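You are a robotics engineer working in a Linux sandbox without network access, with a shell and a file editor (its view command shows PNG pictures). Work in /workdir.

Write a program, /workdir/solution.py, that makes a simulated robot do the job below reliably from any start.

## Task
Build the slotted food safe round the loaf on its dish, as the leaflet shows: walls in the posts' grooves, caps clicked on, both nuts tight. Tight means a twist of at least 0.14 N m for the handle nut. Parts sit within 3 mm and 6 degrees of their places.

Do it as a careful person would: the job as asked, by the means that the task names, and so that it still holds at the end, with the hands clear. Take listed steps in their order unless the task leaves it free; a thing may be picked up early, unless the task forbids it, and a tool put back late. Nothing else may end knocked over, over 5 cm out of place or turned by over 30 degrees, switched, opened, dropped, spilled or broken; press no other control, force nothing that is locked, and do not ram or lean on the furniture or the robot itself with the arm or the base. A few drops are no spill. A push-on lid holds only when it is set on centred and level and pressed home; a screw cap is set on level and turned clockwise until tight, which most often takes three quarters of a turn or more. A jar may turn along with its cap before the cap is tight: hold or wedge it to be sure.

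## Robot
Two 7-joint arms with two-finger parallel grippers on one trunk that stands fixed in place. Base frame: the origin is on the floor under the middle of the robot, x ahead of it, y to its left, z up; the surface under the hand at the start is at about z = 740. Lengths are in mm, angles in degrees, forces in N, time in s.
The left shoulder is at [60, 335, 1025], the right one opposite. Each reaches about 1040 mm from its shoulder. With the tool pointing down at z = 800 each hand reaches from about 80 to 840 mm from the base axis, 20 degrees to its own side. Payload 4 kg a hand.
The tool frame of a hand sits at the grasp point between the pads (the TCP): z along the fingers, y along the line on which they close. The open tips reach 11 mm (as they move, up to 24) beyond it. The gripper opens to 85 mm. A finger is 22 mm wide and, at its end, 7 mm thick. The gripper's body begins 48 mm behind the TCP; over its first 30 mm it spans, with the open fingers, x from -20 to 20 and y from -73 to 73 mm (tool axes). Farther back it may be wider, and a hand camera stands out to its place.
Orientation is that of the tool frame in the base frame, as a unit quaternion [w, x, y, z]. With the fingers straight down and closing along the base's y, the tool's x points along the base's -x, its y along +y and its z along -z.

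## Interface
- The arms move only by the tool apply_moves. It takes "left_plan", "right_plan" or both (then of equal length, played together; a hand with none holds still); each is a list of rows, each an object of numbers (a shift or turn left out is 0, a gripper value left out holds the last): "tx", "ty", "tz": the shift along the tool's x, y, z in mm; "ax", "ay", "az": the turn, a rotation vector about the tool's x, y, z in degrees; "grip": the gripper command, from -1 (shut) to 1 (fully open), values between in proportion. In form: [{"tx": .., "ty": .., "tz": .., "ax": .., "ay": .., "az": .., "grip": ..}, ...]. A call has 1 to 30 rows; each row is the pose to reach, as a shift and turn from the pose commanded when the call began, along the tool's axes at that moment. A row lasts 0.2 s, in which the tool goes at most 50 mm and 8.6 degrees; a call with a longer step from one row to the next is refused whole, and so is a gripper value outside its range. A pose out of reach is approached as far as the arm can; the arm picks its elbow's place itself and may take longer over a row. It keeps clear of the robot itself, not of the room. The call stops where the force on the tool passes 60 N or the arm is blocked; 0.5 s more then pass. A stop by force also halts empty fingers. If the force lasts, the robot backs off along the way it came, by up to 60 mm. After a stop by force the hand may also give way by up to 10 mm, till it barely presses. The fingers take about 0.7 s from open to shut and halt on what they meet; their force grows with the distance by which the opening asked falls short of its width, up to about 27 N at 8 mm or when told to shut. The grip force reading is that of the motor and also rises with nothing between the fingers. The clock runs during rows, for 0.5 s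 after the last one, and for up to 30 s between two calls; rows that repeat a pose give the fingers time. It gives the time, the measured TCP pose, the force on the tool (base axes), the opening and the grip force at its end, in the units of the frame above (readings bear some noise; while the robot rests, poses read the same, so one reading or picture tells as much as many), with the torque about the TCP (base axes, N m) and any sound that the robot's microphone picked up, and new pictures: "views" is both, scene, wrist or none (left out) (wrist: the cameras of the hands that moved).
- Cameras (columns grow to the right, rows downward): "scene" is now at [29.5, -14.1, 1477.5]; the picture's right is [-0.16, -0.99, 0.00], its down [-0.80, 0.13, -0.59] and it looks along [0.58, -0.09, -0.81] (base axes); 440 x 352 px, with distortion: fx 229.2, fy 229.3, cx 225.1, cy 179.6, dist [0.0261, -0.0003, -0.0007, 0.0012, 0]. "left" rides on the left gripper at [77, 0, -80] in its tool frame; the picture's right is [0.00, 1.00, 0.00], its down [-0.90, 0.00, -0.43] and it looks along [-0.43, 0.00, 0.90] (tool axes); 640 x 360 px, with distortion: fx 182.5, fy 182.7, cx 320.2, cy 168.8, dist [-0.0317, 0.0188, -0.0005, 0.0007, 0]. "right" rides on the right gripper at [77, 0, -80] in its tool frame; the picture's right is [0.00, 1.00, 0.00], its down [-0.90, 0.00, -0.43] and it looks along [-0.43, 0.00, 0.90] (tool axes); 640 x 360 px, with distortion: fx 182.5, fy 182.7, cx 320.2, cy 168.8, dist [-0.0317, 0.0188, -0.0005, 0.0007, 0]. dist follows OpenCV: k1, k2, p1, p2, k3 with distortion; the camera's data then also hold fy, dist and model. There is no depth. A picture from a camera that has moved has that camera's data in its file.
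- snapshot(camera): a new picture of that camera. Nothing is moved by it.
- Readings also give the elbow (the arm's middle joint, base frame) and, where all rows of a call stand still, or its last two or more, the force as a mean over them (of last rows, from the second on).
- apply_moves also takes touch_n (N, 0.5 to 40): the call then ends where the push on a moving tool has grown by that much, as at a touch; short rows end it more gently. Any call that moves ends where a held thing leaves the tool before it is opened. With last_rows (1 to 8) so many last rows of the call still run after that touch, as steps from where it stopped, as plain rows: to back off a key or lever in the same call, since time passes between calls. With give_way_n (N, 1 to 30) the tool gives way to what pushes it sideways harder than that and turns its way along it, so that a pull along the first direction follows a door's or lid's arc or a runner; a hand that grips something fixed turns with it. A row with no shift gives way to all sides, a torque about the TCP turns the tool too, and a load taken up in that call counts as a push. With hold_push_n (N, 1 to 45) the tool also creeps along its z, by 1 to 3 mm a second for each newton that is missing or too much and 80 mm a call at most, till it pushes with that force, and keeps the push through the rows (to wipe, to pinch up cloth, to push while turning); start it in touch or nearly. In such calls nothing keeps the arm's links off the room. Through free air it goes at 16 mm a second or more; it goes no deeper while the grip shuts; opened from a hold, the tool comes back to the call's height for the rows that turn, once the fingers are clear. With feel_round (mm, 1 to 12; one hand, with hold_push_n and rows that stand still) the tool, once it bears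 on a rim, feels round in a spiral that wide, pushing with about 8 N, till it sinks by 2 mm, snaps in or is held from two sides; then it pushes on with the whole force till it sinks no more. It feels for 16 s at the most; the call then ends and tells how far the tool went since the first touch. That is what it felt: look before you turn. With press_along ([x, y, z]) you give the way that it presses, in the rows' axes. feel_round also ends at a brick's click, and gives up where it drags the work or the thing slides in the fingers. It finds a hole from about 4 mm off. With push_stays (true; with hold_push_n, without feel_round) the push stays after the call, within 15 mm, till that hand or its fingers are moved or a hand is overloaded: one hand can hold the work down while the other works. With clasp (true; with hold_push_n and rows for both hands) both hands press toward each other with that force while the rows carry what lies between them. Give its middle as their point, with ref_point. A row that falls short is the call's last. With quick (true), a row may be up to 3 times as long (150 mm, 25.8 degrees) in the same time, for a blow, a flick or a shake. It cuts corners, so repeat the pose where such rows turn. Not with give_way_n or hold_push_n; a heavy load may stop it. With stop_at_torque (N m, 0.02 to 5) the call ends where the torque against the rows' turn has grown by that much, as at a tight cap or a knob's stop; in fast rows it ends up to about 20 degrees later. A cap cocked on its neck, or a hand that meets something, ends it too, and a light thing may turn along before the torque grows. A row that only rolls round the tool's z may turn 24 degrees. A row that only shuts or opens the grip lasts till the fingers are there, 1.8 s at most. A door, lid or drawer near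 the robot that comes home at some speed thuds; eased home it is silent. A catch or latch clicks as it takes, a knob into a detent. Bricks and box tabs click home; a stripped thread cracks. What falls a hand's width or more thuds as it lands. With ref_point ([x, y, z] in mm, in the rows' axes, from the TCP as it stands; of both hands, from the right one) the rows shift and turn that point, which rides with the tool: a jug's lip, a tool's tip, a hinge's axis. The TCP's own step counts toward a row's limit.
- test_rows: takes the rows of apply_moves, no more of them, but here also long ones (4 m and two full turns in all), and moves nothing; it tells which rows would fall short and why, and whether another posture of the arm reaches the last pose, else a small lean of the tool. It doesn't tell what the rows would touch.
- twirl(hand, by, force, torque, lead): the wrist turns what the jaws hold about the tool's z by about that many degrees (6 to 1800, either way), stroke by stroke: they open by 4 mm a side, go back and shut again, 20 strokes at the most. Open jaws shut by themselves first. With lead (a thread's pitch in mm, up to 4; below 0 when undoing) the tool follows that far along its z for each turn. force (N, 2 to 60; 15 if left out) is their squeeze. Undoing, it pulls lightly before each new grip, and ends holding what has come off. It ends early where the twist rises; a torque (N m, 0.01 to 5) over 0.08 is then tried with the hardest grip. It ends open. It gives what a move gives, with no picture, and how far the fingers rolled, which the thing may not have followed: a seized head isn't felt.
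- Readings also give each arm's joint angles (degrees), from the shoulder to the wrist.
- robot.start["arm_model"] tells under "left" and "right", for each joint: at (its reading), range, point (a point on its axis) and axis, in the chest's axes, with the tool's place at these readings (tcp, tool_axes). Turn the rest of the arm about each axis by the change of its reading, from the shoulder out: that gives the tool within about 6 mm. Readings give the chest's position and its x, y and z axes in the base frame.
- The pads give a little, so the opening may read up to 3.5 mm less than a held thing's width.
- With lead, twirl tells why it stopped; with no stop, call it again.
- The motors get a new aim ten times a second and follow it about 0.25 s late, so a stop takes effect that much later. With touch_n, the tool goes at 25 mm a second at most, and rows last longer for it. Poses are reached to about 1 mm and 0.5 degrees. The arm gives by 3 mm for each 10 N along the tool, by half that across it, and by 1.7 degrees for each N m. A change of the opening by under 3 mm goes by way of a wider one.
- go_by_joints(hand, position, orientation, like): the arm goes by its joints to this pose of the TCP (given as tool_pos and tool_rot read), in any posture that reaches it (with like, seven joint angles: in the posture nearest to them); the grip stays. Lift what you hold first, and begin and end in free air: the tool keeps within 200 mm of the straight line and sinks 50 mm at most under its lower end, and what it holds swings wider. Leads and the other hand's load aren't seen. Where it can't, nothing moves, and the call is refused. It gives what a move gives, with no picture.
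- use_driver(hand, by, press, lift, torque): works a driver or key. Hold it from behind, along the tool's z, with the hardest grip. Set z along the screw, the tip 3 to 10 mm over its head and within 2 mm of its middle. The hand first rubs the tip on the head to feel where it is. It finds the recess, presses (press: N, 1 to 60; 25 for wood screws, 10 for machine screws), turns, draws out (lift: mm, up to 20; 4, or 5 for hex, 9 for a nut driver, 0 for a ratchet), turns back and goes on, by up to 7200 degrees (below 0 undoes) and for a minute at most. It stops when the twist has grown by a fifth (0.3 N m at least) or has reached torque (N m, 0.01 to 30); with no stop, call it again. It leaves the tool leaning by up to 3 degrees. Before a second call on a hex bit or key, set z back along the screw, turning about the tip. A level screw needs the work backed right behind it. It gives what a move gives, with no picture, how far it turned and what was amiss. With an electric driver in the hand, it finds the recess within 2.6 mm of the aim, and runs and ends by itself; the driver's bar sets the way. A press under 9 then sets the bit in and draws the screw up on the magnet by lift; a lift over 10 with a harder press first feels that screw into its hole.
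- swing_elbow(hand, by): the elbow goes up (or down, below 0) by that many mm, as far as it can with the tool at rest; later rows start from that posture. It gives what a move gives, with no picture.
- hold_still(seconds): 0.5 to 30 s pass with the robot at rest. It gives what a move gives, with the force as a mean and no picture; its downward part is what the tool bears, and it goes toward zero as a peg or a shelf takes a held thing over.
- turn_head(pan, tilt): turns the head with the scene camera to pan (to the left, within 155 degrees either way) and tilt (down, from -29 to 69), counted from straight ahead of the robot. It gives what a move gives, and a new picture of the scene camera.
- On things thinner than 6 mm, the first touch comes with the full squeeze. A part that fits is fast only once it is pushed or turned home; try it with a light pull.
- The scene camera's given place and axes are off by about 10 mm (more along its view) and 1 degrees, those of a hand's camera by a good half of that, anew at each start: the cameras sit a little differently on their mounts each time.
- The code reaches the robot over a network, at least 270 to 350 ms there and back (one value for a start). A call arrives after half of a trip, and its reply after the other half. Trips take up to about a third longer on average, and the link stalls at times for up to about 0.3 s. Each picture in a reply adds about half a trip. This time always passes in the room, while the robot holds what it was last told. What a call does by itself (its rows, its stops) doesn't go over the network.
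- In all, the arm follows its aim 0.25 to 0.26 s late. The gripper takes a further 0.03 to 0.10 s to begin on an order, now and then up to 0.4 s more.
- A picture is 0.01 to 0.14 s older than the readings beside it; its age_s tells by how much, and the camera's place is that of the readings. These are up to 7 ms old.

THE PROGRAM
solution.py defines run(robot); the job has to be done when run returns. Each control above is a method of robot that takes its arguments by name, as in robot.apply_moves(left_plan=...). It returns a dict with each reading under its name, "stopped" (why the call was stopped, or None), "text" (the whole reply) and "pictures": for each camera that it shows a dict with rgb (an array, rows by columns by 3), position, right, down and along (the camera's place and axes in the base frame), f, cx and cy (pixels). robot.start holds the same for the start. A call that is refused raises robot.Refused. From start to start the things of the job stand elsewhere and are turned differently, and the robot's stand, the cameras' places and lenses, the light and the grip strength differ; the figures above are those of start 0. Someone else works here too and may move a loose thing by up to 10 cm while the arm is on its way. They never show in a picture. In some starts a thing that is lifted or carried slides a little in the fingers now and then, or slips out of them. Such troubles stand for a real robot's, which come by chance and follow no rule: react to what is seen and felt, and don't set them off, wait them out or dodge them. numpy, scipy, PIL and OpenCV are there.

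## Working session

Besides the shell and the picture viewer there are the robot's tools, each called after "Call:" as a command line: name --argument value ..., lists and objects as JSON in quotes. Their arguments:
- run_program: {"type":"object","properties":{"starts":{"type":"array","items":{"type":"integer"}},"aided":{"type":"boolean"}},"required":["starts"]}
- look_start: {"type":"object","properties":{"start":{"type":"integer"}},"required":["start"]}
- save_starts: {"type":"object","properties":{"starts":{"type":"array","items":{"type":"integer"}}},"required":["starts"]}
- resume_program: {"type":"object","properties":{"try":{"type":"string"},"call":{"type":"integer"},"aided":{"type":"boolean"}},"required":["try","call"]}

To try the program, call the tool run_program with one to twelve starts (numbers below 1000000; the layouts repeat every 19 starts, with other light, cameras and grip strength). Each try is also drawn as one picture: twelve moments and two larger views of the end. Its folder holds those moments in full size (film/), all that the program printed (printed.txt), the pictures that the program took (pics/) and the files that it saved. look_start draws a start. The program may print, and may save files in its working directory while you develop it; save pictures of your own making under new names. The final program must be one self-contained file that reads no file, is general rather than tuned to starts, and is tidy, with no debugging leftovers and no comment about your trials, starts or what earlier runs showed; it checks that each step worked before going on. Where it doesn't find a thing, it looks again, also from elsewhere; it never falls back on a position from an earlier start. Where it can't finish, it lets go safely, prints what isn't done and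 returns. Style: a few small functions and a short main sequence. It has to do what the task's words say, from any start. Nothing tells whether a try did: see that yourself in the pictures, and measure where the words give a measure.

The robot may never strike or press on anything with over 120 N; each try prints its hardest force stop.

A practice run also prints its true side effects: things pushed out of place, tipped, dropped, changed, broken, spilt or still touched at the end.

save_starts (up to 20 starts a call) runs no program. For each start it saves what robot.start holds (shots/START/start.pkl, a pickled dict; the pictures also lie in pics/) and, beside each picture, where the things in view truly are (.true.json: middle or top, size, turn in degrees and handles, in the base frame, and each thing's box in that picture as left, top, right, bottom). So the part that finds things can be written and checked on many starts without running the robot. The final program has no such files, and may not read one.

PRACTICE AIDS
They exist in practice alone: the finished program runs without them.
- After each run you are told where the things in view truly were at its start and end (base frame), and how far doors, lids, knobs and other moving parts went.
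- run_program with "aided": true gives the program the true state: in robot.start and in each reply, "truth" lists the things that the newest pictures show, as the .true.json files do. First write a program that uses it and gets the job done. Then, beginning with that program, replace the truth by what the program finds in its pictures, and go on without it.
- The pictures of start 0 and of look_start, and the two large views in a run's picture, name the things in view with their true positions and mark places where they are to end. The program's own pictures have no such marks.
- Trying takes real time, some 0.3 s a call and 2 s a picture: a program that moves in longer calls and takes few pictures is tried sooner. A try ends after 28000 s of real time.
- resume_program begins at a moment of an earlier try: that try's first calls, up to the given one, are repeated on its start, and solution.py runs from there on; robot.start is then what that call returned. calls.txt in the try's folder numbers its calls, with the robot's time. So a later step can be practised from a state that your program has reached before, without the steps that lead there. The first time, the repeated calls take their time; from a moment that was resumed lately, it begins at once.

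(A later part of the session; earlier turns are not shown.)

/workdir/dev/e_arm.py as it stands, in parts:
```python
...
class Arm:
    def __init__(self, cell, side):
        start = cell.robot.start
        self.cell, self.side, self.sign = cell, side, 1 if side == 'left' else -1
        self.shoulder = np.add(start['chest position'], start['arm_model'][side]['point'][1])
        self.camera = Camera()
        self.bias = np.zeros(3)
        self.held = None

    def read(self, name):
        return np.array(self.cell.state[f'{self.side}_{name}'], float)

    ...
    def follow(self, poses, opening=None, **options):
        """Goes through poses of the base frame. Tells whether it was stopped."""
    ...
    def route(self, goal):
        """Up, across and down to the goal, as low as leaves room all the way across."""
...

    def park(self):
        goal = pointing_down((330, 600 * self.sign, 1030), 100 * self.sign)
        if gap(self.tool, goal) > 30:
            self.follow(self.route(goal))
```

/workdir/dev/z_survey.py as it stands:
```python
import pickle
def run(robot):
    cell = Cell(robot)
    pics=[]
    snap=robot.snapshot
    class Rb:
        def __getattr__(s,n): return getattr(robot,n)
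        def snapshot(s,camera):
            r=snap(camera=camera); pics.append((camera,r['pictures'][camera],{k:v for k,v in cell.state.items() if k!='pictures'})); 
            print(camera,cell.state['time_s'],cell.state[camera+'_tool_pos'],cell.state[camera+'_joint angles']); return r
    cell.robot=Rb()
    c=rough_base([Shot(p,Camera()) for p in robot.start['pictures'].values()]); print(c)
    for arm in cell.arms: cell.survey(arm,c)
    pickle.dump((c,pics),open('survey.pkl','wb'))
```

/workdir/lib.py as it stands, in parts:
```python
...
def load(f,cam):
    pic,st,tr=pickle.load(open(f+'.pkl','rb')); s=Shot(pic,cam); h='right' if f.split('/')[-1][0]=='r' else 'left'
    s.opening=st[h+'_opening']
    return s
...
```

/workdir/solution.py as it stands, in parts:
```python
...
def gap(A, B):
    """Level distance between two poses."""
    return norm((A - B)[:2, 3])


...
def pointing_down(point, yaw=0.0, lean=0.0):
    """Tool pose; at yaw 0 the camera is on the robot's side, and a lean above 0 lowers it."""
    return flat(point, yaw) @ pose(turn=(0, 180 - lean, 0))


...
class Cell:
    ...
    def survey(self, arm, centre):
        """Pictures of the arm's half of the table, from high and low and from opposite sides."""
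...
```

Call:
run_program --starts '[1,2,3,5,6,8,9,10,11]'

```text
start 1: the program ran to its end; ended at 43 s after 24 calls; force stops 0; side effects: none; picture: runs/008_start1/film.png
truly, at the start (base frame, mm): cake dish middle [337.0, -253.0, 758.0], turned 154.0 degrees; carrot cake loaf middle [283.0, -446.0, 770.0], turned -83.0 degrees; corner post middle [337.0, 30.0, 792.0], turned -90.0 degrees; corner post middle [337.0, -28.0, 792.0], turned -180.0 degrees; corner post middle [337.0, -86.0, 792.0], turned 90.0 degrees; corner post middle [337.0, -144.0, 792.0], turned 0.0 degrees; slotted wall middle [319.0, 270.0, 792.0], turned -90.0 degrees; slotted wall middle [364.0, 270.0, 792.0], turned -90.0 degrees; slotted wall middle [409.0, 270.0, 792.0], turned -90.0 degrees; slotted wall middle [454.0, 270.0, 792.0], turned -90.0 degrees; slotted roof middle [537.0, -305.0, 761.0], turned -87.0 degrees; bow handle middle [633.0, 372.0, 773.0], turned -178.0 degrees; rod cap middle [488.0, 144.0, 758.0], turned 169.0 degrees; rod cap middle [617.0, 53.0, 758.0], turned 158.0 degrees; rod cap middle [692.0, 319.0, 748.0], turned 68.0 degrees; rod cap middle [421.0, 387.0, 748.0], turned 170.0 degrees
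truly, at the end (base frame, mm): cake dish middle [337.0, -253.0, 758.0], turned 154.0 degrees; carrot cake loaf middle [283.0, -446.0, 770.0], turned -83.0 degrees; corner post middle [337.0, 30.0, 792.0], turned -90.0 degrees; corner post middle [337.0, -28.0, 792.0], turned -180.0 degrees; corner post middle [337.0, -86.0, 792.0], turned 90.0 degrees; corner post middle [337.0, -144.0, 792.0], turned 0.0 degrees; slotted wall middle [319.0, 270.0, 792.0], turned -90.0 degrees; slotted wall middle [364.0, 270.0, 792.0], turned -90.0 degrees; slotted wall middle [409.0, 270.0, 792.0], turned -90.0 degrees; slotted wall middle [454.0, 270.0, 792.0], turned -90.0 degrees; slotted roof middle [537.0, -305.0, 761.0], turned -87.0 degrees; bow handle middle [633.0, 372.0, 773.0], turned -178.0 degrees; rod cap middle [488.0, 144.0, 758.0], turned 169.0 degrees; rod cap middle [617.0, 53.0, 758.0], turned 158.0 degrees; rod cap middle [692.0, 319.0, 748.0], turned 68.0 degrees; rod cap middle [421.0, 387.0, 748.0], turned 170.0 degrees
[522. -68.]
right 2.6 [389.2, -437.2, 1049.6] [-50.2, 8.3, -36.5, 98.7, 5.0, 74.6, 162.6]
right 5.7 [396.7, -197.6, 1049.8] [-18.8, 13.2, -49.6, 95.8, 10.5, 76.0, 132.2]
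right 8.9 [515.9, -106.2, 939.7] [2.3, 38.8, -42.0, 81.6, 26.6, 69.9, 117.6]
right 13.1 [499.1, -154.8, 929.7] [7.6, 30.2, -21.4, 90.8, 12.0, 61.2, 47.9]
right 17.7 [543.8, -197.9, 1050.7] [12.7, 26.9, -4.1, 70.5, 1.9, 82.5, -16.8]
right 21.0 [545.9, -448.3, 1050.0] [-13.7, 26.5, 0.4, 71.1, -0.2, 82.3, 14.4]
left 23.7 [388.2, 300.9, 1050.1] [-54.4, 12.1, -69.9, 100.7, 11.6, 75.3, 131.8]
left 27.0 [396.2, 61.0, 1049.6] [-0.1, 28.8, -62.2, 83.7, 25.3, 83.1, 103.0]
left 30.1 [516.0, -27.7, 939.7] [15.9, 51.0, -52.1, 64.0, 38.4, 81.2, 103.0]
left 34.2 [500.0, 18.4, 930.6] [16.7, 41.1, -34.6, 75.7, 23.3, 70.2, 27.5]
left 38.7 [544.9, 61.9, 1049.1] [20.3, 35.9, -18.0, 57.1, 10.3, 88.2, -35.3]
left 42.1 [544.7, 312.3, 1051.6] [-7.5, 25.3, -15.3, 73.8, 6.4, 81.5, -7.3]

start 2: the program crashed; ended at 28 s after 17 calls; force stops 0; side effects: none; picture: runs/008_start2/film.png
truly, at the start (base frame, mm): cake dish middle [407.0, -234.0, 758.0], turned -105.0 degrees; carrot cake loaf middle [374.0, -435.0, 770.0], turned -122.0 degrees; corner post middle [387.0, 30.0, 792.0], turned -90.0 degrees; corner post middle [387.0, -28.0, 792.0], turned -180.0 degrees; corner post middle [387.0, -86.0, 792.0], turned 90.0 degrees; corner post middle [387.0, -144.0, 792.0], turned 0.0 degrees; slotted wall middle [369.0, 270.0, 792.0], turned -90.0 degrees; slotted wall middle [414.0, 270.0, 792.0], turned -90.0 degrees; slotted wall middle [459.0, 270.0, 792.0], turned -90.0 degrees; slotted wall middle [504.0, 270.0, 792.0], turned -90.0 degrees; slotted roof middle [598.0, -415.0, 761.0], turned -161.0 degrees; bow handle middle [549.0, 166.0, 776.0], turned 174.0 degrees; rod cap middle [730.0, 280.0, 748.0], turned -87.0 degrees; rod cap middle [714.0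, 355.0, 748.0], turned -95.0 degrees; rod cap middle [739.0, 199.0, 748.0], turned -65.0 degrees; rod cap middle [435.0, 27.0, 758.0], turned -179.0 degrees
truly, at the end (base frame, mm): cake dish middle [407.0, -234.0, 758.0], turned -105.0 degrees; carrot cake loaf middle [374.0, -435.0, 770.0], turned -122.0 degrees; corner post middle [387.0, 30.0, 792.0], turned -90.0 degrees; corner post middle [387.0, -28.0, 792.0], turned -180.0 degrees; corner post middle [387.0, -86.0, 792.0], turned 90.0 degrees; corner post middle [387.0, -144.0, 792.0], turned 0.0 degrees; slotted wall middle [369.0, 270.0, 792.0], turned -90.0 degrees; slotted wall middle [414.0, 270.0, 792.0], turned -90.0 degrees; slotted wall middle [459.0, 270.0, 792.0], turned -90.0 degrees; slotted wall middle [504.0, 270.0, 792.0], turned -90.0 degrees; slotted roof middle [598.0, -415.0, 761.0], turned -161.0 degrees; bow handle middle [549.0, 166.0, 776.0], turned 174.0 degrees; rod cap middle [730.0, 280.0, 748.0], turned -87.0 degrees; rod cap middle [714.0, 355.0, 748.0], turned -95.0 degrees; rod cap middle [739.0, 199.0, 748.0], turned -65.0 degrees; rod cap middle [435.0, 27.0, 758.0], turned -179.0 degrees
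[566. -64.]
right 2.8 [432.8, -433.4, 1050.0] [-30.8, 12.4, -18.6, 92.6, 3.8, 75.8, 161.6]
right 5.5 [440.8, -192.4, 1048.2] [-3.4, 16.5, -31.1, 89.2, 9.0, 77.0, 136.1]
right 8.5 [559.7, -101.9, 940.8] [9.6, 40.3, -28.2, 72.6, 18.8, 71.5, 127.3]
right 12.5 [541.3, -152.4, 930.4] [15.0, 33.6, -8.4, 82.5, 5.1, 64.3, 55.7]
right 16.8 [590.1, -192.9, 1049.8] [19.3, 33.8, 10.0, 59.2, -5.5, 87.6, -10.7]
right 19.9 [587.6, -445.8, 1050.2] [-6.6, 32.6, 11.6, 61.2, -6.2, 86.8, 16.9]
left 22.9 [433.1, 305.0, 1050.1] [64.1, 32.0, 95.9, 97.0, -31.7, 86.9, -175.4]
left 26.0 [439.0, 65.6, 1051.1] [74.5, 61.3, 115.9, 80.5, -62.6, 117.4, -175.6]
Traceback (most recent call last):
  File "solution.py", line 498, in run
    for arm in cell.arms: cell.survey(arm,c)
                          ~~~~~~~~~~~^^^^^^^
  File "solution.py", line 482, in survey
    arm.travel(arm.within_reach(T), 85)
    ~~~~~~~~~~^^^^^^^^^^^^^^^^^^^^^^^^^
  File "solution.py", line 451, in travel
    raise Trouble(f'the {self.side} hand did not get through: {self.cell.state["stopped"]}')
<run_path>.Trouble: the left hand did not get through: None

start 3: the program ran to its end; ended at 40 s after 24 calls; force stops 0; side effects: none; picture: runs/008_start3/film.png
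truly, at the start (base frame, mm): cake dish middle [315.0, -296.0, 758.0], turned -173.0 degrees; carrot cake loaf middle [377.0, -519.0, 768.0], turned -170.0 degrees; corner post middle [337.0, 30.0, 792.0], turned -90.0 degrees; corner post middle [337.0, -28.0, 792.0], turned -180.0 degrees; corner post middle [337.0, -86.0, 792.0], turned 90.0 degrees; corner post middle [337.0, -144.0, 792.0], turned 0.0 degrees; slotted wall middle [319.0, 270.0, 792.0], turned -90.0 degrees; slotted wall middle [364.0, 270.0, 792.0], turned -90.0 degrees; slotted wall middle [409.0, 270.0, 792.0], turned -90.0 degrees; slotted wall middle [454.0, 270.0, 792.0], turned -90.0 degrees; slotted roof middle [537.0, -305.0, 761.0], turned -87.0 degrees; bow handle middle [499.0, 366.0, 773.0], turned -85.0 degrees; rod cap middle [632.0, 180.0, 758.0], turned 2.0 degrees; rod cap middle [561.0, 245.0, 758.0], turned 5.0 degrees; rod cap middle [414.0, 46.0, 758.0], turned 152.0 degrees; rod cap middle [349.0, 96.0, 758.0], turned -135.0 degrees
truly, at the end (base frame, mm): cake dish middle [315.0, -296.0, 758.0], turned -173.0 degrees; carrot cake loaf middle [377.0, -519.0, 768.0], turned -170.0 degrees; corner post middle [337.0, 30.0, 792.0], turned -90.0 degrees; corner post middle [337.0, -28.0, 792.0], turned -180.0 degrees; corner post middle [337.0, -86.0, 792.0], turned 90.0 degrees; corner post middle [337.0, -144.0, 792.0], turned 0.0 degrees; slotted wall middle [319.0, 270.0, 792.0], turned -90.0 degrees; slotted wall middle [364.0, 270.0, 792.0], turned -90.0 degrees; slotted wall middle [409.0, 270.0, 792.0], turned -90.0 degrees; slotted wall middle [454.0, 270.0, 792.0], turned -90.0 degrees; slotted roof middle [537.0, -305.0, 761.0], turned -87.0 degrees;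 bow handle middle [499.0, 366.0, 773.0], turned -85.0 degrees; rod cap middle [632.0, 180.0, 758.0], turned 2.0 degrees; rod cap middle [561.0, 245.0, 758.0], turned 5.0 degrees; rod cap middle [414.0, 46.0, 758.0], turned 152.0 degrees; rod cap middle [349.0, 96.0, 758.0], turned -135.0 degrees
[522. -72.]
right 3.0 [386.7, -441.3, 1051.5] [-50.4, 8.0, -35.9, 98.6, 4.9, 74.9, 163.7]
right 6.0 [398.7, -201.2, 1049.7] [-19.3, 13.2, -49.0, 95.8, 10.0, 75.8, 133.3]
right 8.8 [515.0, -110.6, 938.5] [1.1, 38.6, -42.9, 82.6, 26.9, 69.3, 117.9]
right 12.7 [499.5, -159.6, 931.2] [6.7, 30.1, -22.0, 91.0, 12.3, 61.3, 48.0]
right 17.0 [546.5, -201.2, 1050.2] [12.0, 27.3, -4.6, 69.9, 2.1, 82.9, -16.3]
right 20.1 [542.2, -453.2, 1050.1] [-14.5, 26.4, 0.0, 71.4, 0.0, 82.4, 14.6]
left 22.6 [389.6, 297.6, 1050.4] [-13.4, 4.7, -20.1, 101.2, 1.4, 74.4, 143.0]
left 25.5 [395.0, 57.3, 1047.7] [16.3, 20.7, -33.0, 84.3, 11.5, 78.6, 114.9]
left 28.3 [518.1, -34.1, 941.0] [25.0, 45.2, -28.8, 63.3, 20.6, 75.8, 113.9]
left 32.2 [498.0, 15.3, 930.2] [30.1, 37.2, -9.7, 76.1, 6.3, 67.4, 39.6]
left 36.3 [544.3, 57.2, 1050.2] [33.7, 35.1, 9.4, 56.9, -5.4, 88.5, -25.9]
left 39.3 [545.7, 309.0, 1050.4] [9.6, 24.7, 11.8, 74.2, -5.0, 81.6, 1.8]

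start 5: the program ran to its end; ended at 42 s after 24 calls; force stops 0; side effects: none; picture: runs/008_start5/film.png
truly, at the start (base frame, mm): cake dish middle [354.0, -451.0, 758.0], turned 90.0 degrees; carrot cake loaf middle [327.0, -599.0, 770.0], turned 33.0 degrees; corner post middle [337.0, -70.0, 792.0], turned -90.0 degrees; corner post middle [337.0, -128.0, 792.0], turned -180.0 degrees; corner post middle [337.0, -186.0, 792.0], turned 90.0 degrees; corner post middle [337.0, -244.0, 792.0], turned 0.0 degrees; slotted wall middle [319.0, 170.0, 792.0], turned -90.0 degrees; slotted wall middle [364.0, 170.0, 792.0], turned -90.0 degrees; slotted wall middle [409.0, 170.0, 792.0], turned -90.0 degrees; slotted wall middle [454.0, 170.0, 792.0], turned -90.0 degrees; slotted roof middle [537.0, -405.0, 761.0], turned -87.0 degrees; bow handle middle [558.0, 171.0, 776.0], turned -99.0 degrees; rod cap middle [542.0, -12.0, 758.0], turned -62.0 degrees; rod cap middle [447.0, -19.0, 758.0], turned 104.0 degrees; rod cap middle [695.0, 169.0, 748.0], turned -107.0 degrees; rod cap middle [514.0, 254.0, 758.0], turned -1.0 degrees
truly, at the end (base frame, mm): cake dish middle [354.0, -451.0, 758.0], turned 90.0 degrees; carrot cake loaf middle [327.0, -599.0, 770.0], turned 33.0 degrees; corner post middle [337.0, -70.0, 792.0], turned -90.0 degrees; corner post middle [337.0, -128.0, 792.0], turned -180.0 degrees; corner post middle [337.0, -186.0, 792.0], turned 90.0 degrees; corner post middle [337.0, -244.0, 792.0], turned 0.0 degrees; slotted wall middle [319.0, 170.0, 792.0], turned -90.0 degrees; slotted wall middle [364.0, 170.0, 792.0], turned -90.0 degrees; slotted wall middle [409.0, 170.0, 792.0], turned -90.0 degrees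; slotted wall middle [454.0, 170.0, 792.0], turned -90.0 degrees; slotted roof middle [537.0, -405.0, 761.0], turned -87.0 degrees; bow handle middle [558.0, 171.0, 776.0], turned -99.0 degrees; rod cap middle [542.0, -12.0, 758.0], turned -62.0 degrees; rod cap middle [447.0, -19.0, 758.0], turned 104.0 degrees; rod cap middle [695.0, 169.0, 748.0], turned -107.0 degrees; rod cap middle [514.0, 254.0, 758.0], turned -1.0 degrees
[ 514. -168.]
right 2.6 [380.1, -538.9, 1049.5] [-83.9, 27.5, -76.8, 92.4, 27.2, 81.9, 154.5]
right 5.8 [391.3, -292.6, 1052.5] [-56.5, 18.5, -80.8, 99.7, 18.7, 77.7, 137.1]
right 8.8 [507.2, -209.3, 937.5] [-20.4, 40.3, -60.5, 91.3, 36.8, 70.2, 117.8]
right 12.8 [488.8, -254.7, 930.5] [-17.1, 29.8, -39.9, 97.4, 21.2, 60.9, 50.6]
right 17.1 [537.0, -297.8, 1051.8] [-10.9, 25.5, -23.6, 74.9, 10.0, 81.7, -11.8]
right 20.4 [535.4, -548.2, 1048.7] [-35.3, 31.2, -19.7, 65.6, 10.2, 84.5, 17.0]
left 23.1 [381.9, 201.5, 1050.3] [-7.4, 7.8, -33.3, 98.8, 4.7, 74.5, 123.1]
left 26.2 [388.9, -40.5, 1049.5] [26.3, 30.9, -38.8, 70.9, 18.4, 84.4, 102.2]
left 29.3 [504.6, -124.9, 940.0] [34.6, 54.1, -32.8, 46.3, 26.2, 85.0, 107.2]
left 33.4 [492.4, -84.2, 931.1] [36.3, 45.8, -16.1, 60.4, 11.8, 75.2, 29.6]
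left 37.8 [536.6, -37.9, 1049.5] [37.3, 43.1, -0.6, 41.9, 0.3, 94.7, -37.7]
left 41.1 [537.6, 211.5, 1051.8] [14.1, 25.4, 0.7, 72.6, -0.4, 81.9, -13.7]

start 6: the program ran to its end; ended at 41 s after 24 calls; force stops 0; side effects: none; picture: runs/008_start6/film.png
truly, at the start (base frame, mm): cake dish middle [397.0, -270.0, 758.0], turned -86.0 degrees; carrot cake loaf middle [480.0, -486.0, 770.0], turned 47.0 degrees; corner post middle [387.0, 30.0, 792.0], turned -90.0 degrees; corner post middle [387.0, -28.0, 792.0], turned 180.0 degrees; corner post middle [387.0, -86.0, 792.0], turned 90.0 degrees; corner post middle [387.0, -144.0, 792.0], turned 0.0 degrees; slotted wall middle [369.0, 270.0, 792.0], turned -90.0 degrees; slotted wall middle [414.0, 270.0, 792.0], turned -90.0 degrees; slotted wall middle [459.0, 270.0, 792.0], turned -90.0 degrees; slotted wall middle [504.0, 270.0, 792.0], turned -90.0 degrees; slotted roof middle [587.0, -305.0, 761.0], turned -87.0 degrees; bow handle middle [542.0, 69.0, 776.0], turned -9.0 degrees; rod cap middle [721.0, 374.0, 748.0], turned 81.0 degrees; rod cap middle [721.0, 198.0, 748.0], turned 130.0 degrees; rod cap middle [477.0, 402.0, 748.0], turned 154.0 degrees; rod cap middle [358.0, 73.0, 758.0], turned -35.0 degrees
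truly, at the end (base frame, mm): cake dish middle [397.0, -270.0, 758.0], turned -86.0 degrees; carrot cake loaf middle [480.0, -486.0, 770.0], turned 47.0 degrees; corner post middle [387.0, 30.0, 792.0], turned -90.0 degrees; corner post middle [387.0, -28.0, 792.0], turned 180.0 degrees; corner post middle [387.0, -86.0, 792.0], turned 90.0 degrees; corner post middle [387.0, -144.0, 792.0], turned 0.0 degrees; slotted wall middle [369.0, 270.0, 792.0], turned -90.0 degrees; slotted wall middle [414.0, 270.0, 792.0], turned -90.0 degrees; slotted wall middle [459.0, 270.0, 792.0], turned -90.0 degrees; slotted wall middle [504.0, 270.0, 792.0], turned -90.0 degrees; slotted roof middle [587.0, -305.0, 761.0], turned -87.0 degrees; bow handle middle [542.0, 69.0, 776.0], turned -9.0 degrees; rod cap middle [721.0, 374.0, 748.0], turned 81.0 degrees; rod cap middle [721.0, 198.0, 748.0], turned 130.0 degrees; rod cap middle [477.0, 402.0, 748.0], turned 154.0 degrees; rod cap middle [358.0, 73.0, 758.0], turned -35.0 degrees
[570. -72.]
right 3.0 [436.3, -441.3, 1051.4] [-29.3, 12.7, -15.9, 91.6, 3.6, 76.0, 162.9]
right 5.9 [444.1, -201.3, 1048.9] [-3.3, 16.1, -28.6, 89.3, 7.7, 76.8, 138.9]
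right 8.8 [566.2, -111.3, 941.2] [9.5, 40.3, -26.1, 71.8, 17.3, 71.7, 129.4]
right 12.9 [544.7, -158.2, 929.4] [16.3, 33.6, -5.1, 82.4, 3.0, 64.1, 58.2]
right 17.2 [593.3, -201.3, 1049.8] [20.4, 34.0, 14.1, 59.2, -7.7, 87.7, -8.5]
right 20.5 [593.3, -451.4, 1048.9] [-5.5, 33.8, 15.1, 59.8, -8.3, 87.4, 18.4]
left 23.1 [436.0, 296.4, 1050.0] [-41.9, 19.9, -63.7, 93.4, 18.3, 77.8, 125.8]
left 25.9 [444.6, 57.3, 1049.8] [2.6, 33.2, -58.4, 75.9, 27.8, 85.7, 106.2]
left 28.9 [564.9, -30.7, 939.0] [18.4, 55.8, -49.9, 51.3, 39.4, 86.5, 110.0]
left 32.8 [545.1, 13.3, 931.6] [17.2, 46.2, -34.1, 65.3, 24.7, 75.2, 31.2]
left 37.1 [593.4, 58.0, 1048.3] [20.4, 44.0, -18.6, 42.4, 12.8, 95.0, -33.1]
left 40.4 [594.7, 308.2, 1052.0] [-7.9, 33.3, -19.9, 61.6, 10.7, 86.7, -9.1]

start 8: the program ran to its end; ended at 41 s after 24 calls; force stops 0; side effects: none; picture: runs/008_start8/film.png
truly, at the start (base frame, mm): cake dish middle [397.0, -250.0, 758.0], turned -11.0 degrees; carrot cake loaf middle [409.0, -454.0, 770.0], turned -154.0 degrees; corner post middle [387.0, 80.0, 792.0], turned -90.0 degrees; corner post middle [387.0, 22.0, 792.0], turned 180.0 degrees; corner post middle [387.0, -36.0, 792.0], turned 90.0 degrees; corner post middle [387.0, -94.0, 792.0], turned 0.0 degrees; slotted wall middle [369.0, 320.0, 792.0], turned -90.0 degrees; slotted wall middle [414.0, 320.0, 792.0], turned -90.0 degrees; slotted wall middle [459.0, 320.0, 792.0], turned -90.0 degrees; slotted wall middle [504.0, 320.0, 792.0], turned -90.0 degrees; slotted roof middle [587.0, -255.0, 761.0], turned -87.0 degrees; bow handle middle [588.0, 307.0, 776.0], turned 71.0 degrees; rod cap middle [566.0, 201.0, 758.0], turned -40.0 degrees; rod cap middle [719.0,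 394.0, 748.0], turned -146.0 degrees; rod cap middle [650.0, 97.0, 758.0], turned 34.0 degrees; rod cap middle [764.0, 222.0, 748.0], turned -62.0 degrees
truly, at the end (base frame, mm): cake dish middle [397.0, -250.0, 758.0], turned -11.0 degrees; carrot cake loaf middle [409.0, -454.0, 770.0], turned -154.0 degrees; corner post middle [387.0, 80.0, 792.0], turned -90.0 degrees; corner post middle [387.0, 22.0, 792.0], turned 180.0 degrees; corner post middle [387.0, -36.0, 792.0], turned 90.0 degrees; corner post middle [387.0, -94.0, 792.0], turned 0.0 degrees; slotted wall middle [369.0, 320.0, 792.0], turned -90.0 degrees; slotted wall middle [414.0, 320.0, 792.0], turned -90.0 degrees; slotted wall middle [459.0, 320.0, 792.0], turned -90.0 degrees; slotted wall middle [504.0, 320.0, 792.0], turned -90.0 degrees; slotted roof middle [587.0, -255.0, 761.0], turned -87.0 degrees; bow handle middle [588.0, 307.0, 776.0], turned 71.0 degrees; rod cap middle [566.0, 201.0, 758.0], turned -40.0 degrees; rod cap middle [719.0, 394.0, 748.0], turned -146.0 degrees; rod cap middle [650.0, 97.0, 758.0], turned 34.0 degrees; rod cap middle [764.0, 222.0, 748.0], turned -62.0 degrees
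[566. -20.]
right 2.8 [433.2, -389.8, 1049.4] [-17.2, 10.5, -9.5, 94.5, 1.7, 75.2, 157.4]
right 5.7 [439.3, -148.6, 1051.2] [8.7, 17.5, -22.9, 86.2, 6.9, 77.9, 132.8]
right 8.7 [559.4, -60.5, 940.0] [18.5, 41.5, -19.3, 67.8, 13.3, 73.0, 127.7]
right 12.7 [544.0, -105.6, 928.9] [25.3, 35.7, 1.1, 78.2, -0.8, 66.0, 56.2]
right 17.1 [589.1, -150.7, 1049.6] [27.5, 35.7, 19.1, 56.8, -11.1, 88.9, -11.7]
right 20.2 [588.4, -400.0, 1051.9] [3.8, 31.8, 22.0, 63.5, -11.6, 86.5, 15.9]
left 22.8 [432.5, 348.3, 1050.1] [-56.8, 33.4, -87.9, 93.8, 33.6, 85.8, 116.6]
left 25.8 [440.7, 110.9, 1050.0] [-12.3, 36.6, -76.4, 82.4, 35.5, 87.8, 102.5]
left 28.7 [561.7, 18.8, 941.3] [7.7, 56.3, -63.4, 60.9, 48.0, 86.7, 105.9]
left 32.7 [541.8, 66.4, 929.5] [5.1, 46.5, -47.9, 72.9, 33.8, 74.9, 27.6]
left 37.1 [589.3, 109.1, 1049.9] [9.8, 41.5, -32.4, 50.2, 21.0, 93.0, -34.2]
left 40.2 [589.2, 360.7, 1050.9] [-19.9, 34.7, -32.9, 62.7, 18.0, 87.4, -8.9]

start 9: the program crashed; ended at 29 s after 17 calls; force stops 0; side effects: none; picture: runs/008_start9/film.png
truly, at the start (base frame, mm): cake dish middle [295.0, -225.0, 758.0], turned -164.0 degrees; carrot cake loaf middle [305.0, -486.0, 770.0], turned 168.0 degrees; corner post middle [287.0, 30.0, 792.0], turned -90.0 degrees; corner post middle [287.0, -28.0, 792.0], turned 180.0 degrees; corner post middle [287.0, -86.0, 792.0], turned 90.0 degrees; corner post middle [287.0, -144.0, 792.0], turned 0.0 degrees; slotted wall middle [269.0, 270.0, 792.0], turned -90.0 degrees; slotted wall middle [314.0, 270.0, 792.0], turned -90.0 degrees; slotted wall middle [359.0, 270.0, 792.0], turned -90.0 degrees; slotted wall middle [404.0, 270.0, 792.0], turned -90.0 degrees; slotted roof middle [490.0, -354.0, 761.0], turned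 107.0 degrees; bow handle middle [484.0, 52.0, 776.0], turned 175.0 degrees; rod cap middle [521.0, 341.0, 758.0], turned 71.0 degrees; rod cap middle [442.0, 267.0, 758.0], turned -153.0 degrees; rod cap middle [304.0, 79.0, 758.0], turned 44.0 degrees; rod cap middle [649.0, 276.0, 748.0], turned 106.0 degrees
truly, at the end (base frame, mm): cake dish middle [295.0, -225.0, 758.0], turned -164.0 degrees; carrot cake loaf middle [305.0, -486.0, 770.0], turned 168.0 degrees; corner post middle [287.0, 30.0, 792.0], turned -90.0 degrees; corner post middle [287.0, -28.0, 792.0], turned 180.0 degrees; corner post middle [287.0, -86.0, 792.0], turned 90.0 degrees; corner post middle [287.0, -144.0, 792.0], turned 0.0 degrees; slotted wall middle [269.0, 270.0, 792.0], turned -90.0 degrees; slotted wall middle [314.0, 270.0, 792.0], turned -90.0 degrees; slotted wall middle [359.0, 270.0, 792.0], turned -90.0 degrees; slotted wall middle [404.0, 270.0, 792.0], turned -90.0 degrees; slotted roof middle [490.0, -354.0, 761.0], turned 107.0 degrees; bow handle middle [484.0, 52.0, 776.0], turned 175.0 degrees; rod cap middle [521.0, 341.0, 758.0], turned 71.0 degrees; rod cap middle [442.0, 267.0, 758.0], turned -153.0 degrees; rod cap middle [304.0, 79.0, 758.0], turned 44.0 degrees; rod cap middle [649.0, 276.0, 748.0], turned 106.0 degrees
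[470. -64.]
right 3.5 [335.7, -432.8, 1049.9] [-37.5, -0.7, -16.5, 106.5, -0.2, 74.1, 171.1]
right 6.5 [344.4, -193.2, 1050.6] [-11.9, 3.6, -39.3, 102.9, 2.4, 74.4, 137.0]
right 9.6 [464.2, -105.0, 940.4] [5.4, 31.4, -36.6, 91.4, 20.2, 64.0, 118.0]
right 13.6 [447.7, -148.8, 928.9] [13.1, 24.4, -16.3, 99.7, 7.6, 57.2, 47.7]
right 18.1 [492.9, -194.0, 1050.7] [16.7, 20.0, -1.0, 81.0, 0.5, 78.8, -17.6]
right 21.2 [493.0, -444.2, 1050.3] [-10.4, 19.4, 6.5, 82.0, -2.2, 78.8, 17.2]
left 24.5 [336.9, 304.4, 1050.4] [82.2, 35.3, 121.4, 110.6, -29.6, 89.5, -165.3]
left 27.6 [343.4, 66.3, 1050.9] [91.3, 57.3, 119.6, 94.3, -52.1, 112.3, -175.5]
Traceback (most recent call last):
  File "solution.py", line 498, in run
    for arm in cell.arms: cell.survey(arm,c)
                          ~~~~~~~~~~~^^^^^^^
  File "solution.py", line 482, in survey
    arm.travel(arm.within_reach(T), 85)
    ~~~~~~~~~~^^^^^^^^^^^^^^^^^^^^^^^^^
  File "solution.py", line 451, in travel
    raise Trouble(f'the {self.side} hand did not get through: {self.cell.state["stopped"]}')
<run_path>.Trouble: the left hand did not get through: None

start 10: the program ran to its end; ended at 42 s after 24 calls; force stops 0; side effects: none; picture: runs/008_start10/film.png
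truly, at the start (base frame, mm): cake dish middle [317.0, -230.0, 758.0], turned -14.0 degrees; carrot cake loaf middle [349.0, -479.0, 770.0], turned -68.0 degrees; corner post middle [337.0, 30.0, 792.0], turned -90.0 degrees; corner post middle [337.0, -28.0, 792.0], turned -180.0 degrees; corner post middle [337.0, -86.0, 792.0], turned 90.0 degrees; corner post middle [337.0, -144.0, 792.0], turned 0.0 degrees; slotted wall middle [319.0, 270.0, 792.0], turned -90.0 degrees; slotted wall middle [364.0, 270.0, 792.0], turned -90.0 degrees; slotted wall middle [409.0, 270.0, 792.0], turned -90.0 degrees; slotted wall middle [454.0, 270.0, 792.0], turned -90.0 degrees; slotted roof middle [535.0, -314.0, 761.0], turned 23.0 degrees; bow handle middle [537.0, 348.0, 776.0], turned -56.0 degrees; rod cap middle [509.0, 238.0, 758.0], turned 6.0 degrees; rod cap middle [404.0, 382.0, 748.0], turned -136.0 degrees; rod cap middle [683.0, 192.0, 748.0], turned 96.0 degrees; rod cap middle [713.0, 296.0, 748.0], turned -26.0 degrees
truly, at the end (base frame, mm): cake dish middle [317.0, -230.0, 758.0], turned -14.0 degrees; carrot cake loaf middle [349.0, -479.0, 770.0], turned -68.0 degrees; corner post middle [337.0, 30.0, 792.0], turned -90.0 degrees; corner post middle [337.0, -28.0, 792.0], turned -180.0 degrees; corner post middle [337.0, -86.0, 792.0], turned 90.0 degrees; corner post middle [337.0, -144.0, 792.0], turned 0.0 degrees; slotted wall middle [319.0, 270.0, 792.0], turned -90.0 degrees; slotted wall middle [364.0, 270.0, 792.0], turned -90.0 degrees; slotted wall middle [409.0, 270.0, 792.0], turned -90.0 degrees; slotted wall middle [454.0, 270.0, 792.0], turned -90.0 degrees; slotted roof middle [535.0, -314.0, 761.0], turned 23.0 degrees; bow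 handle middle [537.0, 348.0, 776.0], turned -56.0 degrees; rod cap middle [509.0, 238.0, 758.0], turned 6.0 degrees; rod cap middle [404.0, 382.0, 748.0], turned -136.0 degrees; rod cap middle [683.0, 192.0, 748.0], turned 96.0 degrees; rod cap middle [713.0, 296.0, 748.0], turned -26.0 degrees
[518. -68.]
right 2.8 [385.6, -437.6, 1051.3] [-35.5, 6.2, -19.0, 99.4, 2.1, 74.7, 166.2]
right 5.9 [391.5, -196.1, 1049.3] [-8.6, 10.0, -35.8, 97.0, 5.9, 74.9, 136.6]
right 8.9 [513.0, -109.2, 938.2] [6.8, 35.8, -32.3, 82.8, 19.7, 67.4, 123.1]
right 12.8 [494.7, -154.3, 931.3] [13.8, 28.5, -12.1, 91.8, 6.7, 60.3, 52.1]
right 17.3 [540.9, -197.5, 1049.9] [17.7, 26.3, 4.4, 71.4, -2.3, 82.3, -13.5]
right 20.5 [540.9, -449.1, 1051.3] [-8.7, 25.9, 8.7, 72.1, -3.6, 82.4, 17.2]
left 23.4 [384.0, 302.0, 1050.4] [-50.3, 9.3, -62.8, 101.0, 8.6, 75.1, 135.5]
left 26.6 [392.7, 59.6, 1049.7] [0.6, 27.0, -59.9, 84.7, 23.5, 81.4, 103.9]
left 29.6 [512.6, -26.5, 939.7] [16.3, 50.1, -50.7, 65.0, 37.2, 80.4, 103.4]
left 33.6 [493.5, 17.4, 930.7] [18.4, 40.0, -31.5, 76.6, 20.7, 69.4, 29.1]
left 38.2 [541.4, 62.4, 1050.2] [22.1, 35.0, -14.3, 58.0, 8.2, 87.7, -34.5]
left 41.4 [541.4, 311.2, 1049.8] [-6.4, 24.7, -13.5, 74.9, 5.6, 80.9, -6.9]

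start 11: the program ran to its end; ended at 45 s after 25 calls; force stops 0; side effects: none; picture: runs/008_start11/film.png
truly, at the start (base frame, mm): cake dish middle [306.0, -282.0, 758.0], turned -83.0 degrees; carrot cake loaf middle [314.0, -521.0, 768.0], turned 106.0 degrees; corner post middle [337.0, 30.0, 792.0], turned -90.0 degrees; corner post middle [337.0, -28.0, 792.0], turned -180.0 degrees; corner post middle [337.0, -86.0, 792.0], turned 90.0 degrees; corner post middle [337.0, -144.0, 792.0], turned 0.0 degrees; slotted wall middle [319.0, 270.0, 792.0], turned -90.0 degrees; slotted wall middle [364.0, 270.0, 792.0], turned -90.0 degrees; slotted wall middle [409.0, 270.0, 792.0], turned -90.0 degrees; slotted wall middle [454.0, 270.0, 792.0], turned -90.0 degrees; slotted roof middle [483.0, -418.0, 761.0], turned 107.0 degrees; bow handle middle [575.0, 205.0, 776.0], turned -85.0 degrees; rod cap middle [695.0, 266.0, 748.0], turned 102.0 degrees; rod cap middle [490.0, 150.0, 758.0], turned 101.0 degrees; rod cap middle [525.0, 168.0, 758.0], turned 11.0 degrees; rod cap middle [591.0, 308.0, 758.0], turned 134.0 degrees
truly, at the end (base frame, mm): cake dish middle [306.0, -282.0, 758.0], turned -83.0 degrees; carrot cake loaf middle [314.0, -521.0, 768.0], turned 106.0 degrees; corner post middle [337.0, 30.0, 792.0], turned -90.0 degrees; corner post middle [337.0, -28.0, 792.0], turned -180.0 degrees; corner post middle [337.0, -86.0, 792.0], turned 90.0 degrees; corner post middle [337.0, -144.0, 792.0], turned 0.0 degrees; slotted wall middle [319.0, 270.0, 792.0], turned -90.0 degrees; slotted wall middle [364.0, 270.0, 792.0], turned -90.0 degrees; slotted wall middle [409.0, 270.0, 792.0], turned -90.0 degrees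; slotted wall middle [454.0, 270.0, 792.0], turned -90.0 degrees; slotted roof middle [483.0, -418.0, 761.0], turned 107.0 degrees; bow handle middle [575.0, 205.0, 776.0], turned -85.0 degrees; rod cap middle [695.0, 266.0, 748.0], turned 102.0 degrees; rod cap middle [490.0, 150.0, 758.0], turned 101.0 degrees; rod cap middle [525.0, 168.0, 758.0], turned 11.0 degrees; rod cap middle [591.0, 308.0, 758.0], turned 134.0 degrees
[522. -72.]
right 2.6 [388.2, -440.0, 1049.8] [-62.3, 10.8, -51.4, 98.2, 8.6, 75.2, 159.3]
right 5.6 [397.9, -201.8, 1049.8] [-26.6, 15.5, -59.8, 96.0, 13.8, 76.3, 129.1]
right 12.2 [515.9, -112.8, 939.4] [-2.0, 40.9, -49.8, 82.3, 32.0, 71.6, 114.1]
right 16.2 [498.5, -157.9, 930.7] [2.6, 31.5, -28.8, 90.7, 16.3, 62.3, 44.5]
right 20.6 [545.5, -201.5, 1050.3] [8.3, 27.6, -10.8, 70.0, 4.9, 82.9, -18.4]
right 23.7 [544.2, -452.5, 1049.2] [-19.2, 26.9, -8.0, 71.0, 3.5, 82.3, 11.4]
left 27.3 [390.6, 295.7, 1049.8] [-18.2, 5.2, -26.2, 101.0, 2.5, 74.2, 141.0]
left 30.4 [395.8, 58.3, 1050.0] [13.0, 21.5, -37.6, 84.0, 13.2, 79.1, 113.6]
left 33.4 [516.4, -33.0, 939.0] [23.6, 46.0, -32.3, 63.5, 23.2, 76.5, 112.2]
left 37.4 [498.0, 14.6, 930.8] [28.2, 37.5, -13.2, 76.0, 8.5, 67.5, 37.9]
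left 41.7 [545.8, 58.3, 1050.0] [30.8, 34.8, 3.8, 57.2, -2.4, 87.8, -27.4]
left 44.7 [545.2, 308.4, 1050.4] [6.5, 24.6, 6.4, 74.1, -2.5, 81.5, -0.2]
```

View /workdir/start0/pics/000_scene.png

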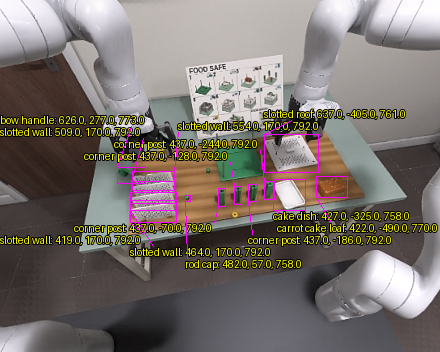

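```bash
cd /workdir && cat > /tmp/j.py <<'E'
import pickle,glob,numpy as np
for n in sorted(int(p.split('/')[1]) for p in glob.glob('shots/*')):
    s=pickle.load(open(f'shots/{n}/start.pkl','rb'))
    print(n,s['left_tool_pos'],s['left_tool_rot'],s['left_joint angles'],'|',s['right_tool_pos'],s['right_joint angles'])
print(s['arm_model']['left']); print(s['arm_model']['right']); print(s.keys())
E
python3 /tmp/j.py; cat runs/008_start2/calls.txt | cut -c1-200
```

```text
0 [445.0, 114.6, 1049.4] [0.0, 0.0, 1.0, -0.001] [1.3, 23.7, -42.1, 82.3, 15.8, 80.0, 136.4] | [458.8, -291.3, 1019.4] [-43.5, 39.7, -86.2, 93.4, 39.8, 84.9, 134.2]
1 [454.2, 298.6, 1074.2] [0.001, 0.0, 1.0, 0.0] [-42.7, 25.7, -71.7, 86.5, 24.4, 85.3, 150.7] | [510.0, -187.1, 1050.1] [-9.6, 29.2, -45.7, 75.9, 20.6, 83.2, 145.2]
2 [557.7, 393.6, 994.6] [0.0, 0.0, 1.0, 0.0] [23.6, 35.5, 55.0, 79.6, -28.9, 79.5, -148.6] | [444.6, -117.5, 1054.9] [5.5, 21.6, -34.3, 82.0, 12.2, 80.1, 139.9]
3 [487.7, 239.4, 1028.3] [0.0, 0.0, 1.0, 0.0] [-6.1, 20.9, -25.7, 86.4, 9.2, 74.8, 159.5] | [516.4, -169.6, 993.2] [-6.9, 32.8, -44.1, 81.3, 23.0, 75.1, 141.5]
4 [445.1, 312.5, 1062.3] [0.001, -0.001, 1.0, 0.0] [-49.1, 31.1, -83.1, 90.0, 31.0, 86.3, 144.9] | [432.5, -156.0, 1073.2] [-6.5, 18.9, -44.0, 84.3, 13.1, 82.1, 142.2]
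5 [440.0, 133.0, 1042.5] [0.0, 0.0, 1.0, 0.0] [0.4, 21.3, -38.7, 85.8, 13.5, 77.6, 139.9] | [467.6, -277.4, 1090.5] [-38.0, 29.7, -75.6, 81.2, 28.7, 90.6, 144.9]
6 [465.4, 280.6, 1028.3] [0.0, 0.0, 1.0, 0.0] [-37.4, 29.1, -68.5, 90.9, 27.4, 78.9, 146.0] | [447.9, -104.0, 1043.9] [8.9, 22.9, -31.7, 81.9, 12.0, 78.7, 139.0]
7 [493.0, 229.0, 1054.0] [0.0, 0.0, 1.0, 0.0] [-16.8, 25.1, -46.3, 80.9, 18.1, 81.5, 150.5] | [446.4, -110.2, 1040.1] [7.8, 22.4, -32.0, 83.3, 11.9, 77.7, 139.6]
8 [447.2, 309.2, 1056.9] [0.001, 0.0, 1.0, 0.0] [-48.1, 39.2, -92.6, 90.4, 39.2, 91.3, 135.7] | [452.0, -83.6, 1073.2] [16.5, 22.9, -24.2, 74.7, 9.2, 84.2, 140.0]
9 [472.5, 412.4, 1088.6] [0.0, 0.0, 1.0, 0.0] [32.9, 22.5, 66.6, 82.8, -20.6, 88.0, -147.2] | [535.6, -89.8, 991.1] [9.5, 36.6, -32.4, 70.7, 19.2, 77.8, 139.2]
10 [460.3, 288.8, 1100.1] [0.001, -0.001, 1.0, 0.0] [-37.8, 23.5, -66.1, 81.2, 21.4, 88.9, 153.1] | [441.3, -129.6, 1051.7] [1.8, 21.0, -37.3, 84.2, 12.7, 79.1, 140.4]
11 [517.9, 164.2, 1035.7] [0.0, 0.0, 1.0, 0.0] [-0.2, 28.9, -33.6, 75.1, 15.8, 80.6, 147.3] | [502.8, -206.1, 1031.2] [-17.5, 31.2, -55.3, 81.0, 25.5, 80.9, 142.2]
12 [427.6, 168.9, 1093.5] [0.0, 0.0, 1.0, 0.0] [4.4, 13.9, -25.1, 83.1, 5.9, 84.3, 150.5] | [501.5, -209.4, 1013.0] [-18.5, 32.0, -55.8, 83.9, 26.6, 78.2, 141.3]
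13 [473.2, 267.3, 1081.9] [0.0, 0.0, 1.0, 0.0] [-23.7, 20.3, -46.6, 81.7, 14.7, 84.3, 157.4] | [450.0, -95.3, 1047.1] [10.2, 23.6, -31.6, 80.2, 12.3, 79.6, 138.1]
14 [467.6, 276.3, 1015.6] [0.0, 0.0, 1.0, 0.0] [-36.7, 30.9, -69.3, 92.1, 29.4, 77.7, 143.7] | [514.9, -173.9, 1034.7] [-8.4, 31.4, -47.1, 76.3, 22.7, 81.8, 142.4]
15 [469.4, 273.8, 1036.6] [0.0, 0.0, 1.0, 0.0] [-23.1, 20.4, -43.1, 89.3, 14.2, 76.0, 158.3] | [517.5, -165.7, 1033.1] [-4.2, 30.4, -40.8, 75.5, 19.6, 81.0, 144.4]
16 [414.3, 199.5, 1083.3] [0.0, 0.0, 1.0, 0.0] [-27.8, 19.4, -66.0, 88.1, 17.8, 84.0, 141.1] | [518.8, -162.0, 1013.5] [-3.1, 31.2, -39.2, 77.7, 19.6, 77.9, 143.9]
17 [463.9, 283.6, 1071.7] [0.001, -0.001, 1.0, 0.0] [-36.9, 25.1, -66.0, 85.1, 22.9, 84.5, 150.8] | [425.7, -174.3, 1098.5] [-11.7, 16.7, -47.2, 82.7, 12.2, 85.8, 144.8]
18 [445.9, 112.5, 1097.0] [0.0, 0.0, 1.0, 0.0] [11.4, 20.1, -26.9, 74.8, 8.9, 87.2, 142.7] | [468.1, -276.1, 1051.6] [-38.7, 32.6, -76.9, 87.1, 31.8, 85.4, 141.4]
20 [461.3, 287.7, 1015.8] [0.001, -0.001, 1.0, 0.0] [-41.0, 33.1, -75.5, 93.4, 32.6, 79.1, 141.3] | [442.1, -126.5, 1058.5] [2.1, 21.1, -37.6, 82.8, 12.9, 80.4, 140.1]
23 [479.7, 255.2, 1036.0] [0.0, 0.0, 1.0, 0.0] [-7.8, 18.9, -24.6, 87.4, 8.0, 75.4, 162.3] | [511.0, -184.4, 1031.2] [-9.7, 30.3, -46.2, 78.3, 21.6, 80.5, 143.9]
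26 [418.2, 191.2, 1085.7] [0.0, 0.0, 1.0, 0.0] [-0.9, 11.8, -27.4, 87.3, 5.5, 82.2, 153.2] | [511.9, -182.1, 1001.9] [-10.4, 32.3, -47.6, 81.8, 24.0, 76.4, 141.6]
29 [519.7, 350.9, 990.9] [0.0, 0.0, 1.0, 0.0] [24.5, 26.4, 41.3, 88.5, -18.0, 71.9, -160.5] | [451.4, -87.6, 1079.5] [19.6, 21.7, -18.5, 74.5, 6.8, 84.9, 142.5]
32 [471.3, 270.9, 1031.8] [0.0, 0.0, 1.0, 0.0] [137.5, -47.3, 82.5, 92.3, 46.9, 93.9, 125.7] | [448.8, -100.2, 1045.0] [9.0, 23.4, -32.5, 81.1, 12.5, 79.1, 138.2]
39 [498.8, 215.5, 1023.0] [0.0, -0.001, 1.0, 0.0] [-10.9, 25.9, -39.2, 83.6, 16.5, 76.3, 150.6] | [443.0, -123.5, 1064.7] [2.6, 21.4, -37.8, 81.3, 13.0, 81.7, 139.7]
42 [491.2, 313.4, 1094.6] [0.001, -0.001, 1.0, 0.0] [134.0, -36.5, 93.4, 79.9, 36.7, 96.1, 144.7] | [525.8, -135.8, 1019.5] [0.3, 33.3, -39.7, 73.4, 20.7, 80.4, 141.4]
45 [413.0, 202.0, 1090.4] [0.0, 0.0, 1.0, 0.0] [1.5, 9.9, -22.2, 88.2, 3.8, 82.6, 156.2] | [513.1, -178.5, 1045.7] [-8.7, 30.4, -46.6, 75.4, 21.7, 83.2, 143.6]
48 [483.6, 247.5, 1057.1] [0.0, 0.0, 1.0, 0.0] [-7.8, 19.2, -26.5, 83.4, 8.6, 79.4, 161.0] | [444.1, -118.6, 1068.6] [7.2, 20.6, -31.6, 80.2, 10.7, 82.2, 141.5]
51 [415.2, 198.0, 1097.3] [0.001, 0.0, 1.0, 0.0] [-27.3, 19.2, -66.2, 85.7, 17.7, 86.4, 141.2] | [442.1, -126.6, 1052.8] [2.4, 21.2, -37.0, 83.6, 12.8, 79.4, 140.1]
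{'at': [-27.27, 19.22, -66.24, 85.66, 17.68, 86.44, 141.17], 'range': [[-175.0, 175.0], [-126.0, 126.0], [-175.0, 175.0], [2.0, 145.0], [-175.0, 175.0], [-117.0, 117.0], [-175.0, 175.0]], 'point': [[60.0, 330.0, -128.4], [57.5, 334.8, 0.0], [116.2, 372.2, 198.7], [174.0, 399.1, 399.2], [332.4, 263.9, 388.5], [414.6, 197.4, 382.0], [414.9, 197.4, 214.6]], 'axis': [[0.0, 0.0, -1.0], [-0.4583, 0.8888, 0.0], [0.2926, 0.1508, 0.9443], [0.5835, 0.7542, -0.3013], [0.7776, -0.6258, -0.0609], [0.6271, 0.7789, 0.0019], [0.0021, 0.0008, -1.0]], 'slides': [False, False, False, False, False, False, False], 'tcp': [415.2, 197.5, 72.5], 'tool_axes': [[-1.0, 0.0001, -0.0021], [0.0001, 1.0, 0.0008], [0.0021, 0.0008, -1.0]]}
{'at': [2.4, 21.2, -37.01, 83.63, 12.78, 79.35, 140.13], 'range': [[-175.0, 175.0], [-126.0, 126.0], [-175.0, 175.0], [2.0, 145.0], [-175.0, 175.0], [-117.0, 117.0], [-175.0, 175.0]], 'point': [[60.0, -330.0, -128.4], [60.2, -335.4, 0.0], [136.5, -338.6, 196.1], [208.7, -330.4, 393.7], [362.2, -194.1, 356.8], [441.9, -127.2, 337.4], [442.0, -126.9, 169.9]], 'axis': [[0.0, 0.0, 1.0], [-0.0419, 0.9991, 0.0], [-0.3613, -0.0151, -0.9323], [-0.5941, 0.7744, 0.2176], [-0.7543, -0.6303, 0.1834], [-0.6412, 0.7674, 0.0003], [-0.0009, -0.0011, 1.0]], 'slides': [False, False, False, False, False, False, False], 'tcp': [442.1, -126.7, 27.9], 'tool_axes': [[-1.0, -0.0001, -0.0009], [-0.0001, 1.0, 0.0011], [0.0009, 0.0011, -1.0]]}
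dict_keys(['stopped', 'text', 'time_s', 'left_tool_pos', 'left_tool_rot', 'left_force', 'left_wrist_torque', 'left_opening', 'left_grasp_force', 'left_joint angles', 'left_elbow', 'right_tool_pos', 'right_tool_rot', 'right_force', 'right_wrist_torque', 'right_opening', 'right_grasp_force', 'right_joint angles', 'right_elbow', 'chest position', 'chest axes', 'head pan, tilt', 'pictures', 'arm_model'])
1 2.8 s apply_moves
2 3.2 s snapshot
3 5.5 s apply_moves
4 5.9 s snapshot
5 8.5 s apply_moves
6 8.9 s snapshot
7 12.5 s apply_moves
8 12.8 s snapshot
9 16.8 s apply_moves
10 17.1 s snapshot
11 19.9 s apply_moves
12 20.2 s snapshot
13 22.9 s apply_moves
14 23.2 s snapshot
15 26.0 s apply_moves
16 26.3 s snapshot
17 27.6 s apply_moves
```

```bash
cd /workdir && python3 - <<'E'
import re
s=open('dev/e_arm.py').read()
s=s.replace('''    def park(self):
        goal = pointing_down((330, 600 * self.sign, 1030), 100 * self.sign)
        if gap(self.tool, goal) > 30:
            self.follow(self.route(goal))
''','''    def park(self):
        if gap(self.tool, self.home) > 30:
            self.follow(self.route(self.home))

    def unwind(self):
        """Goes home by the joints, into the posture from which the wrist has room to turn."""
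        try:
            self.cell.state = self.cell.robot.go_by_joints(
                hand=self.side, position=self.home[:3, 3].tolist(), like=[-45, 15, -10, 95, 0, 70, 120],
                orientation=np.roll(Rotation.from_matrix(self.home[:3, :3]).as_quat(), 1).tolist())
        except self.cell.robot.Refused as why:
            print(why)
''')
s=s.replace('''        self.held = None

''','''        self.held = None
        self.home = pointing_down((330, 600 * self.sign, 1030), 100 * self.sign)

''')
open('dev/e_arm.py','w').write(s)
s=open('dev/z_survey.py').read()
s=s.replace("print(camera,cell.state['time_s'],cell.state[camera+'_tool_pos'],cell.state[camera+'_joint angles']); ","")
s=s.replace("    for arm in cell.arms: cell.survey(arm,c)","""    for arm in cell.arms[::-1]:
        arm.unwind(); print(cell.state['time_s'],arm.read('tool_pos'),arm.read('joint angles'))
    for arm in cell.arms: cell.survey(arm,c); print(arm.read('joint angles'))""")
open('dev/z_survey.py','w').write(s)
E
cat dev/[a-h]_*.py dev/z_survey.py > solution.py
```

```text
(no output)
```

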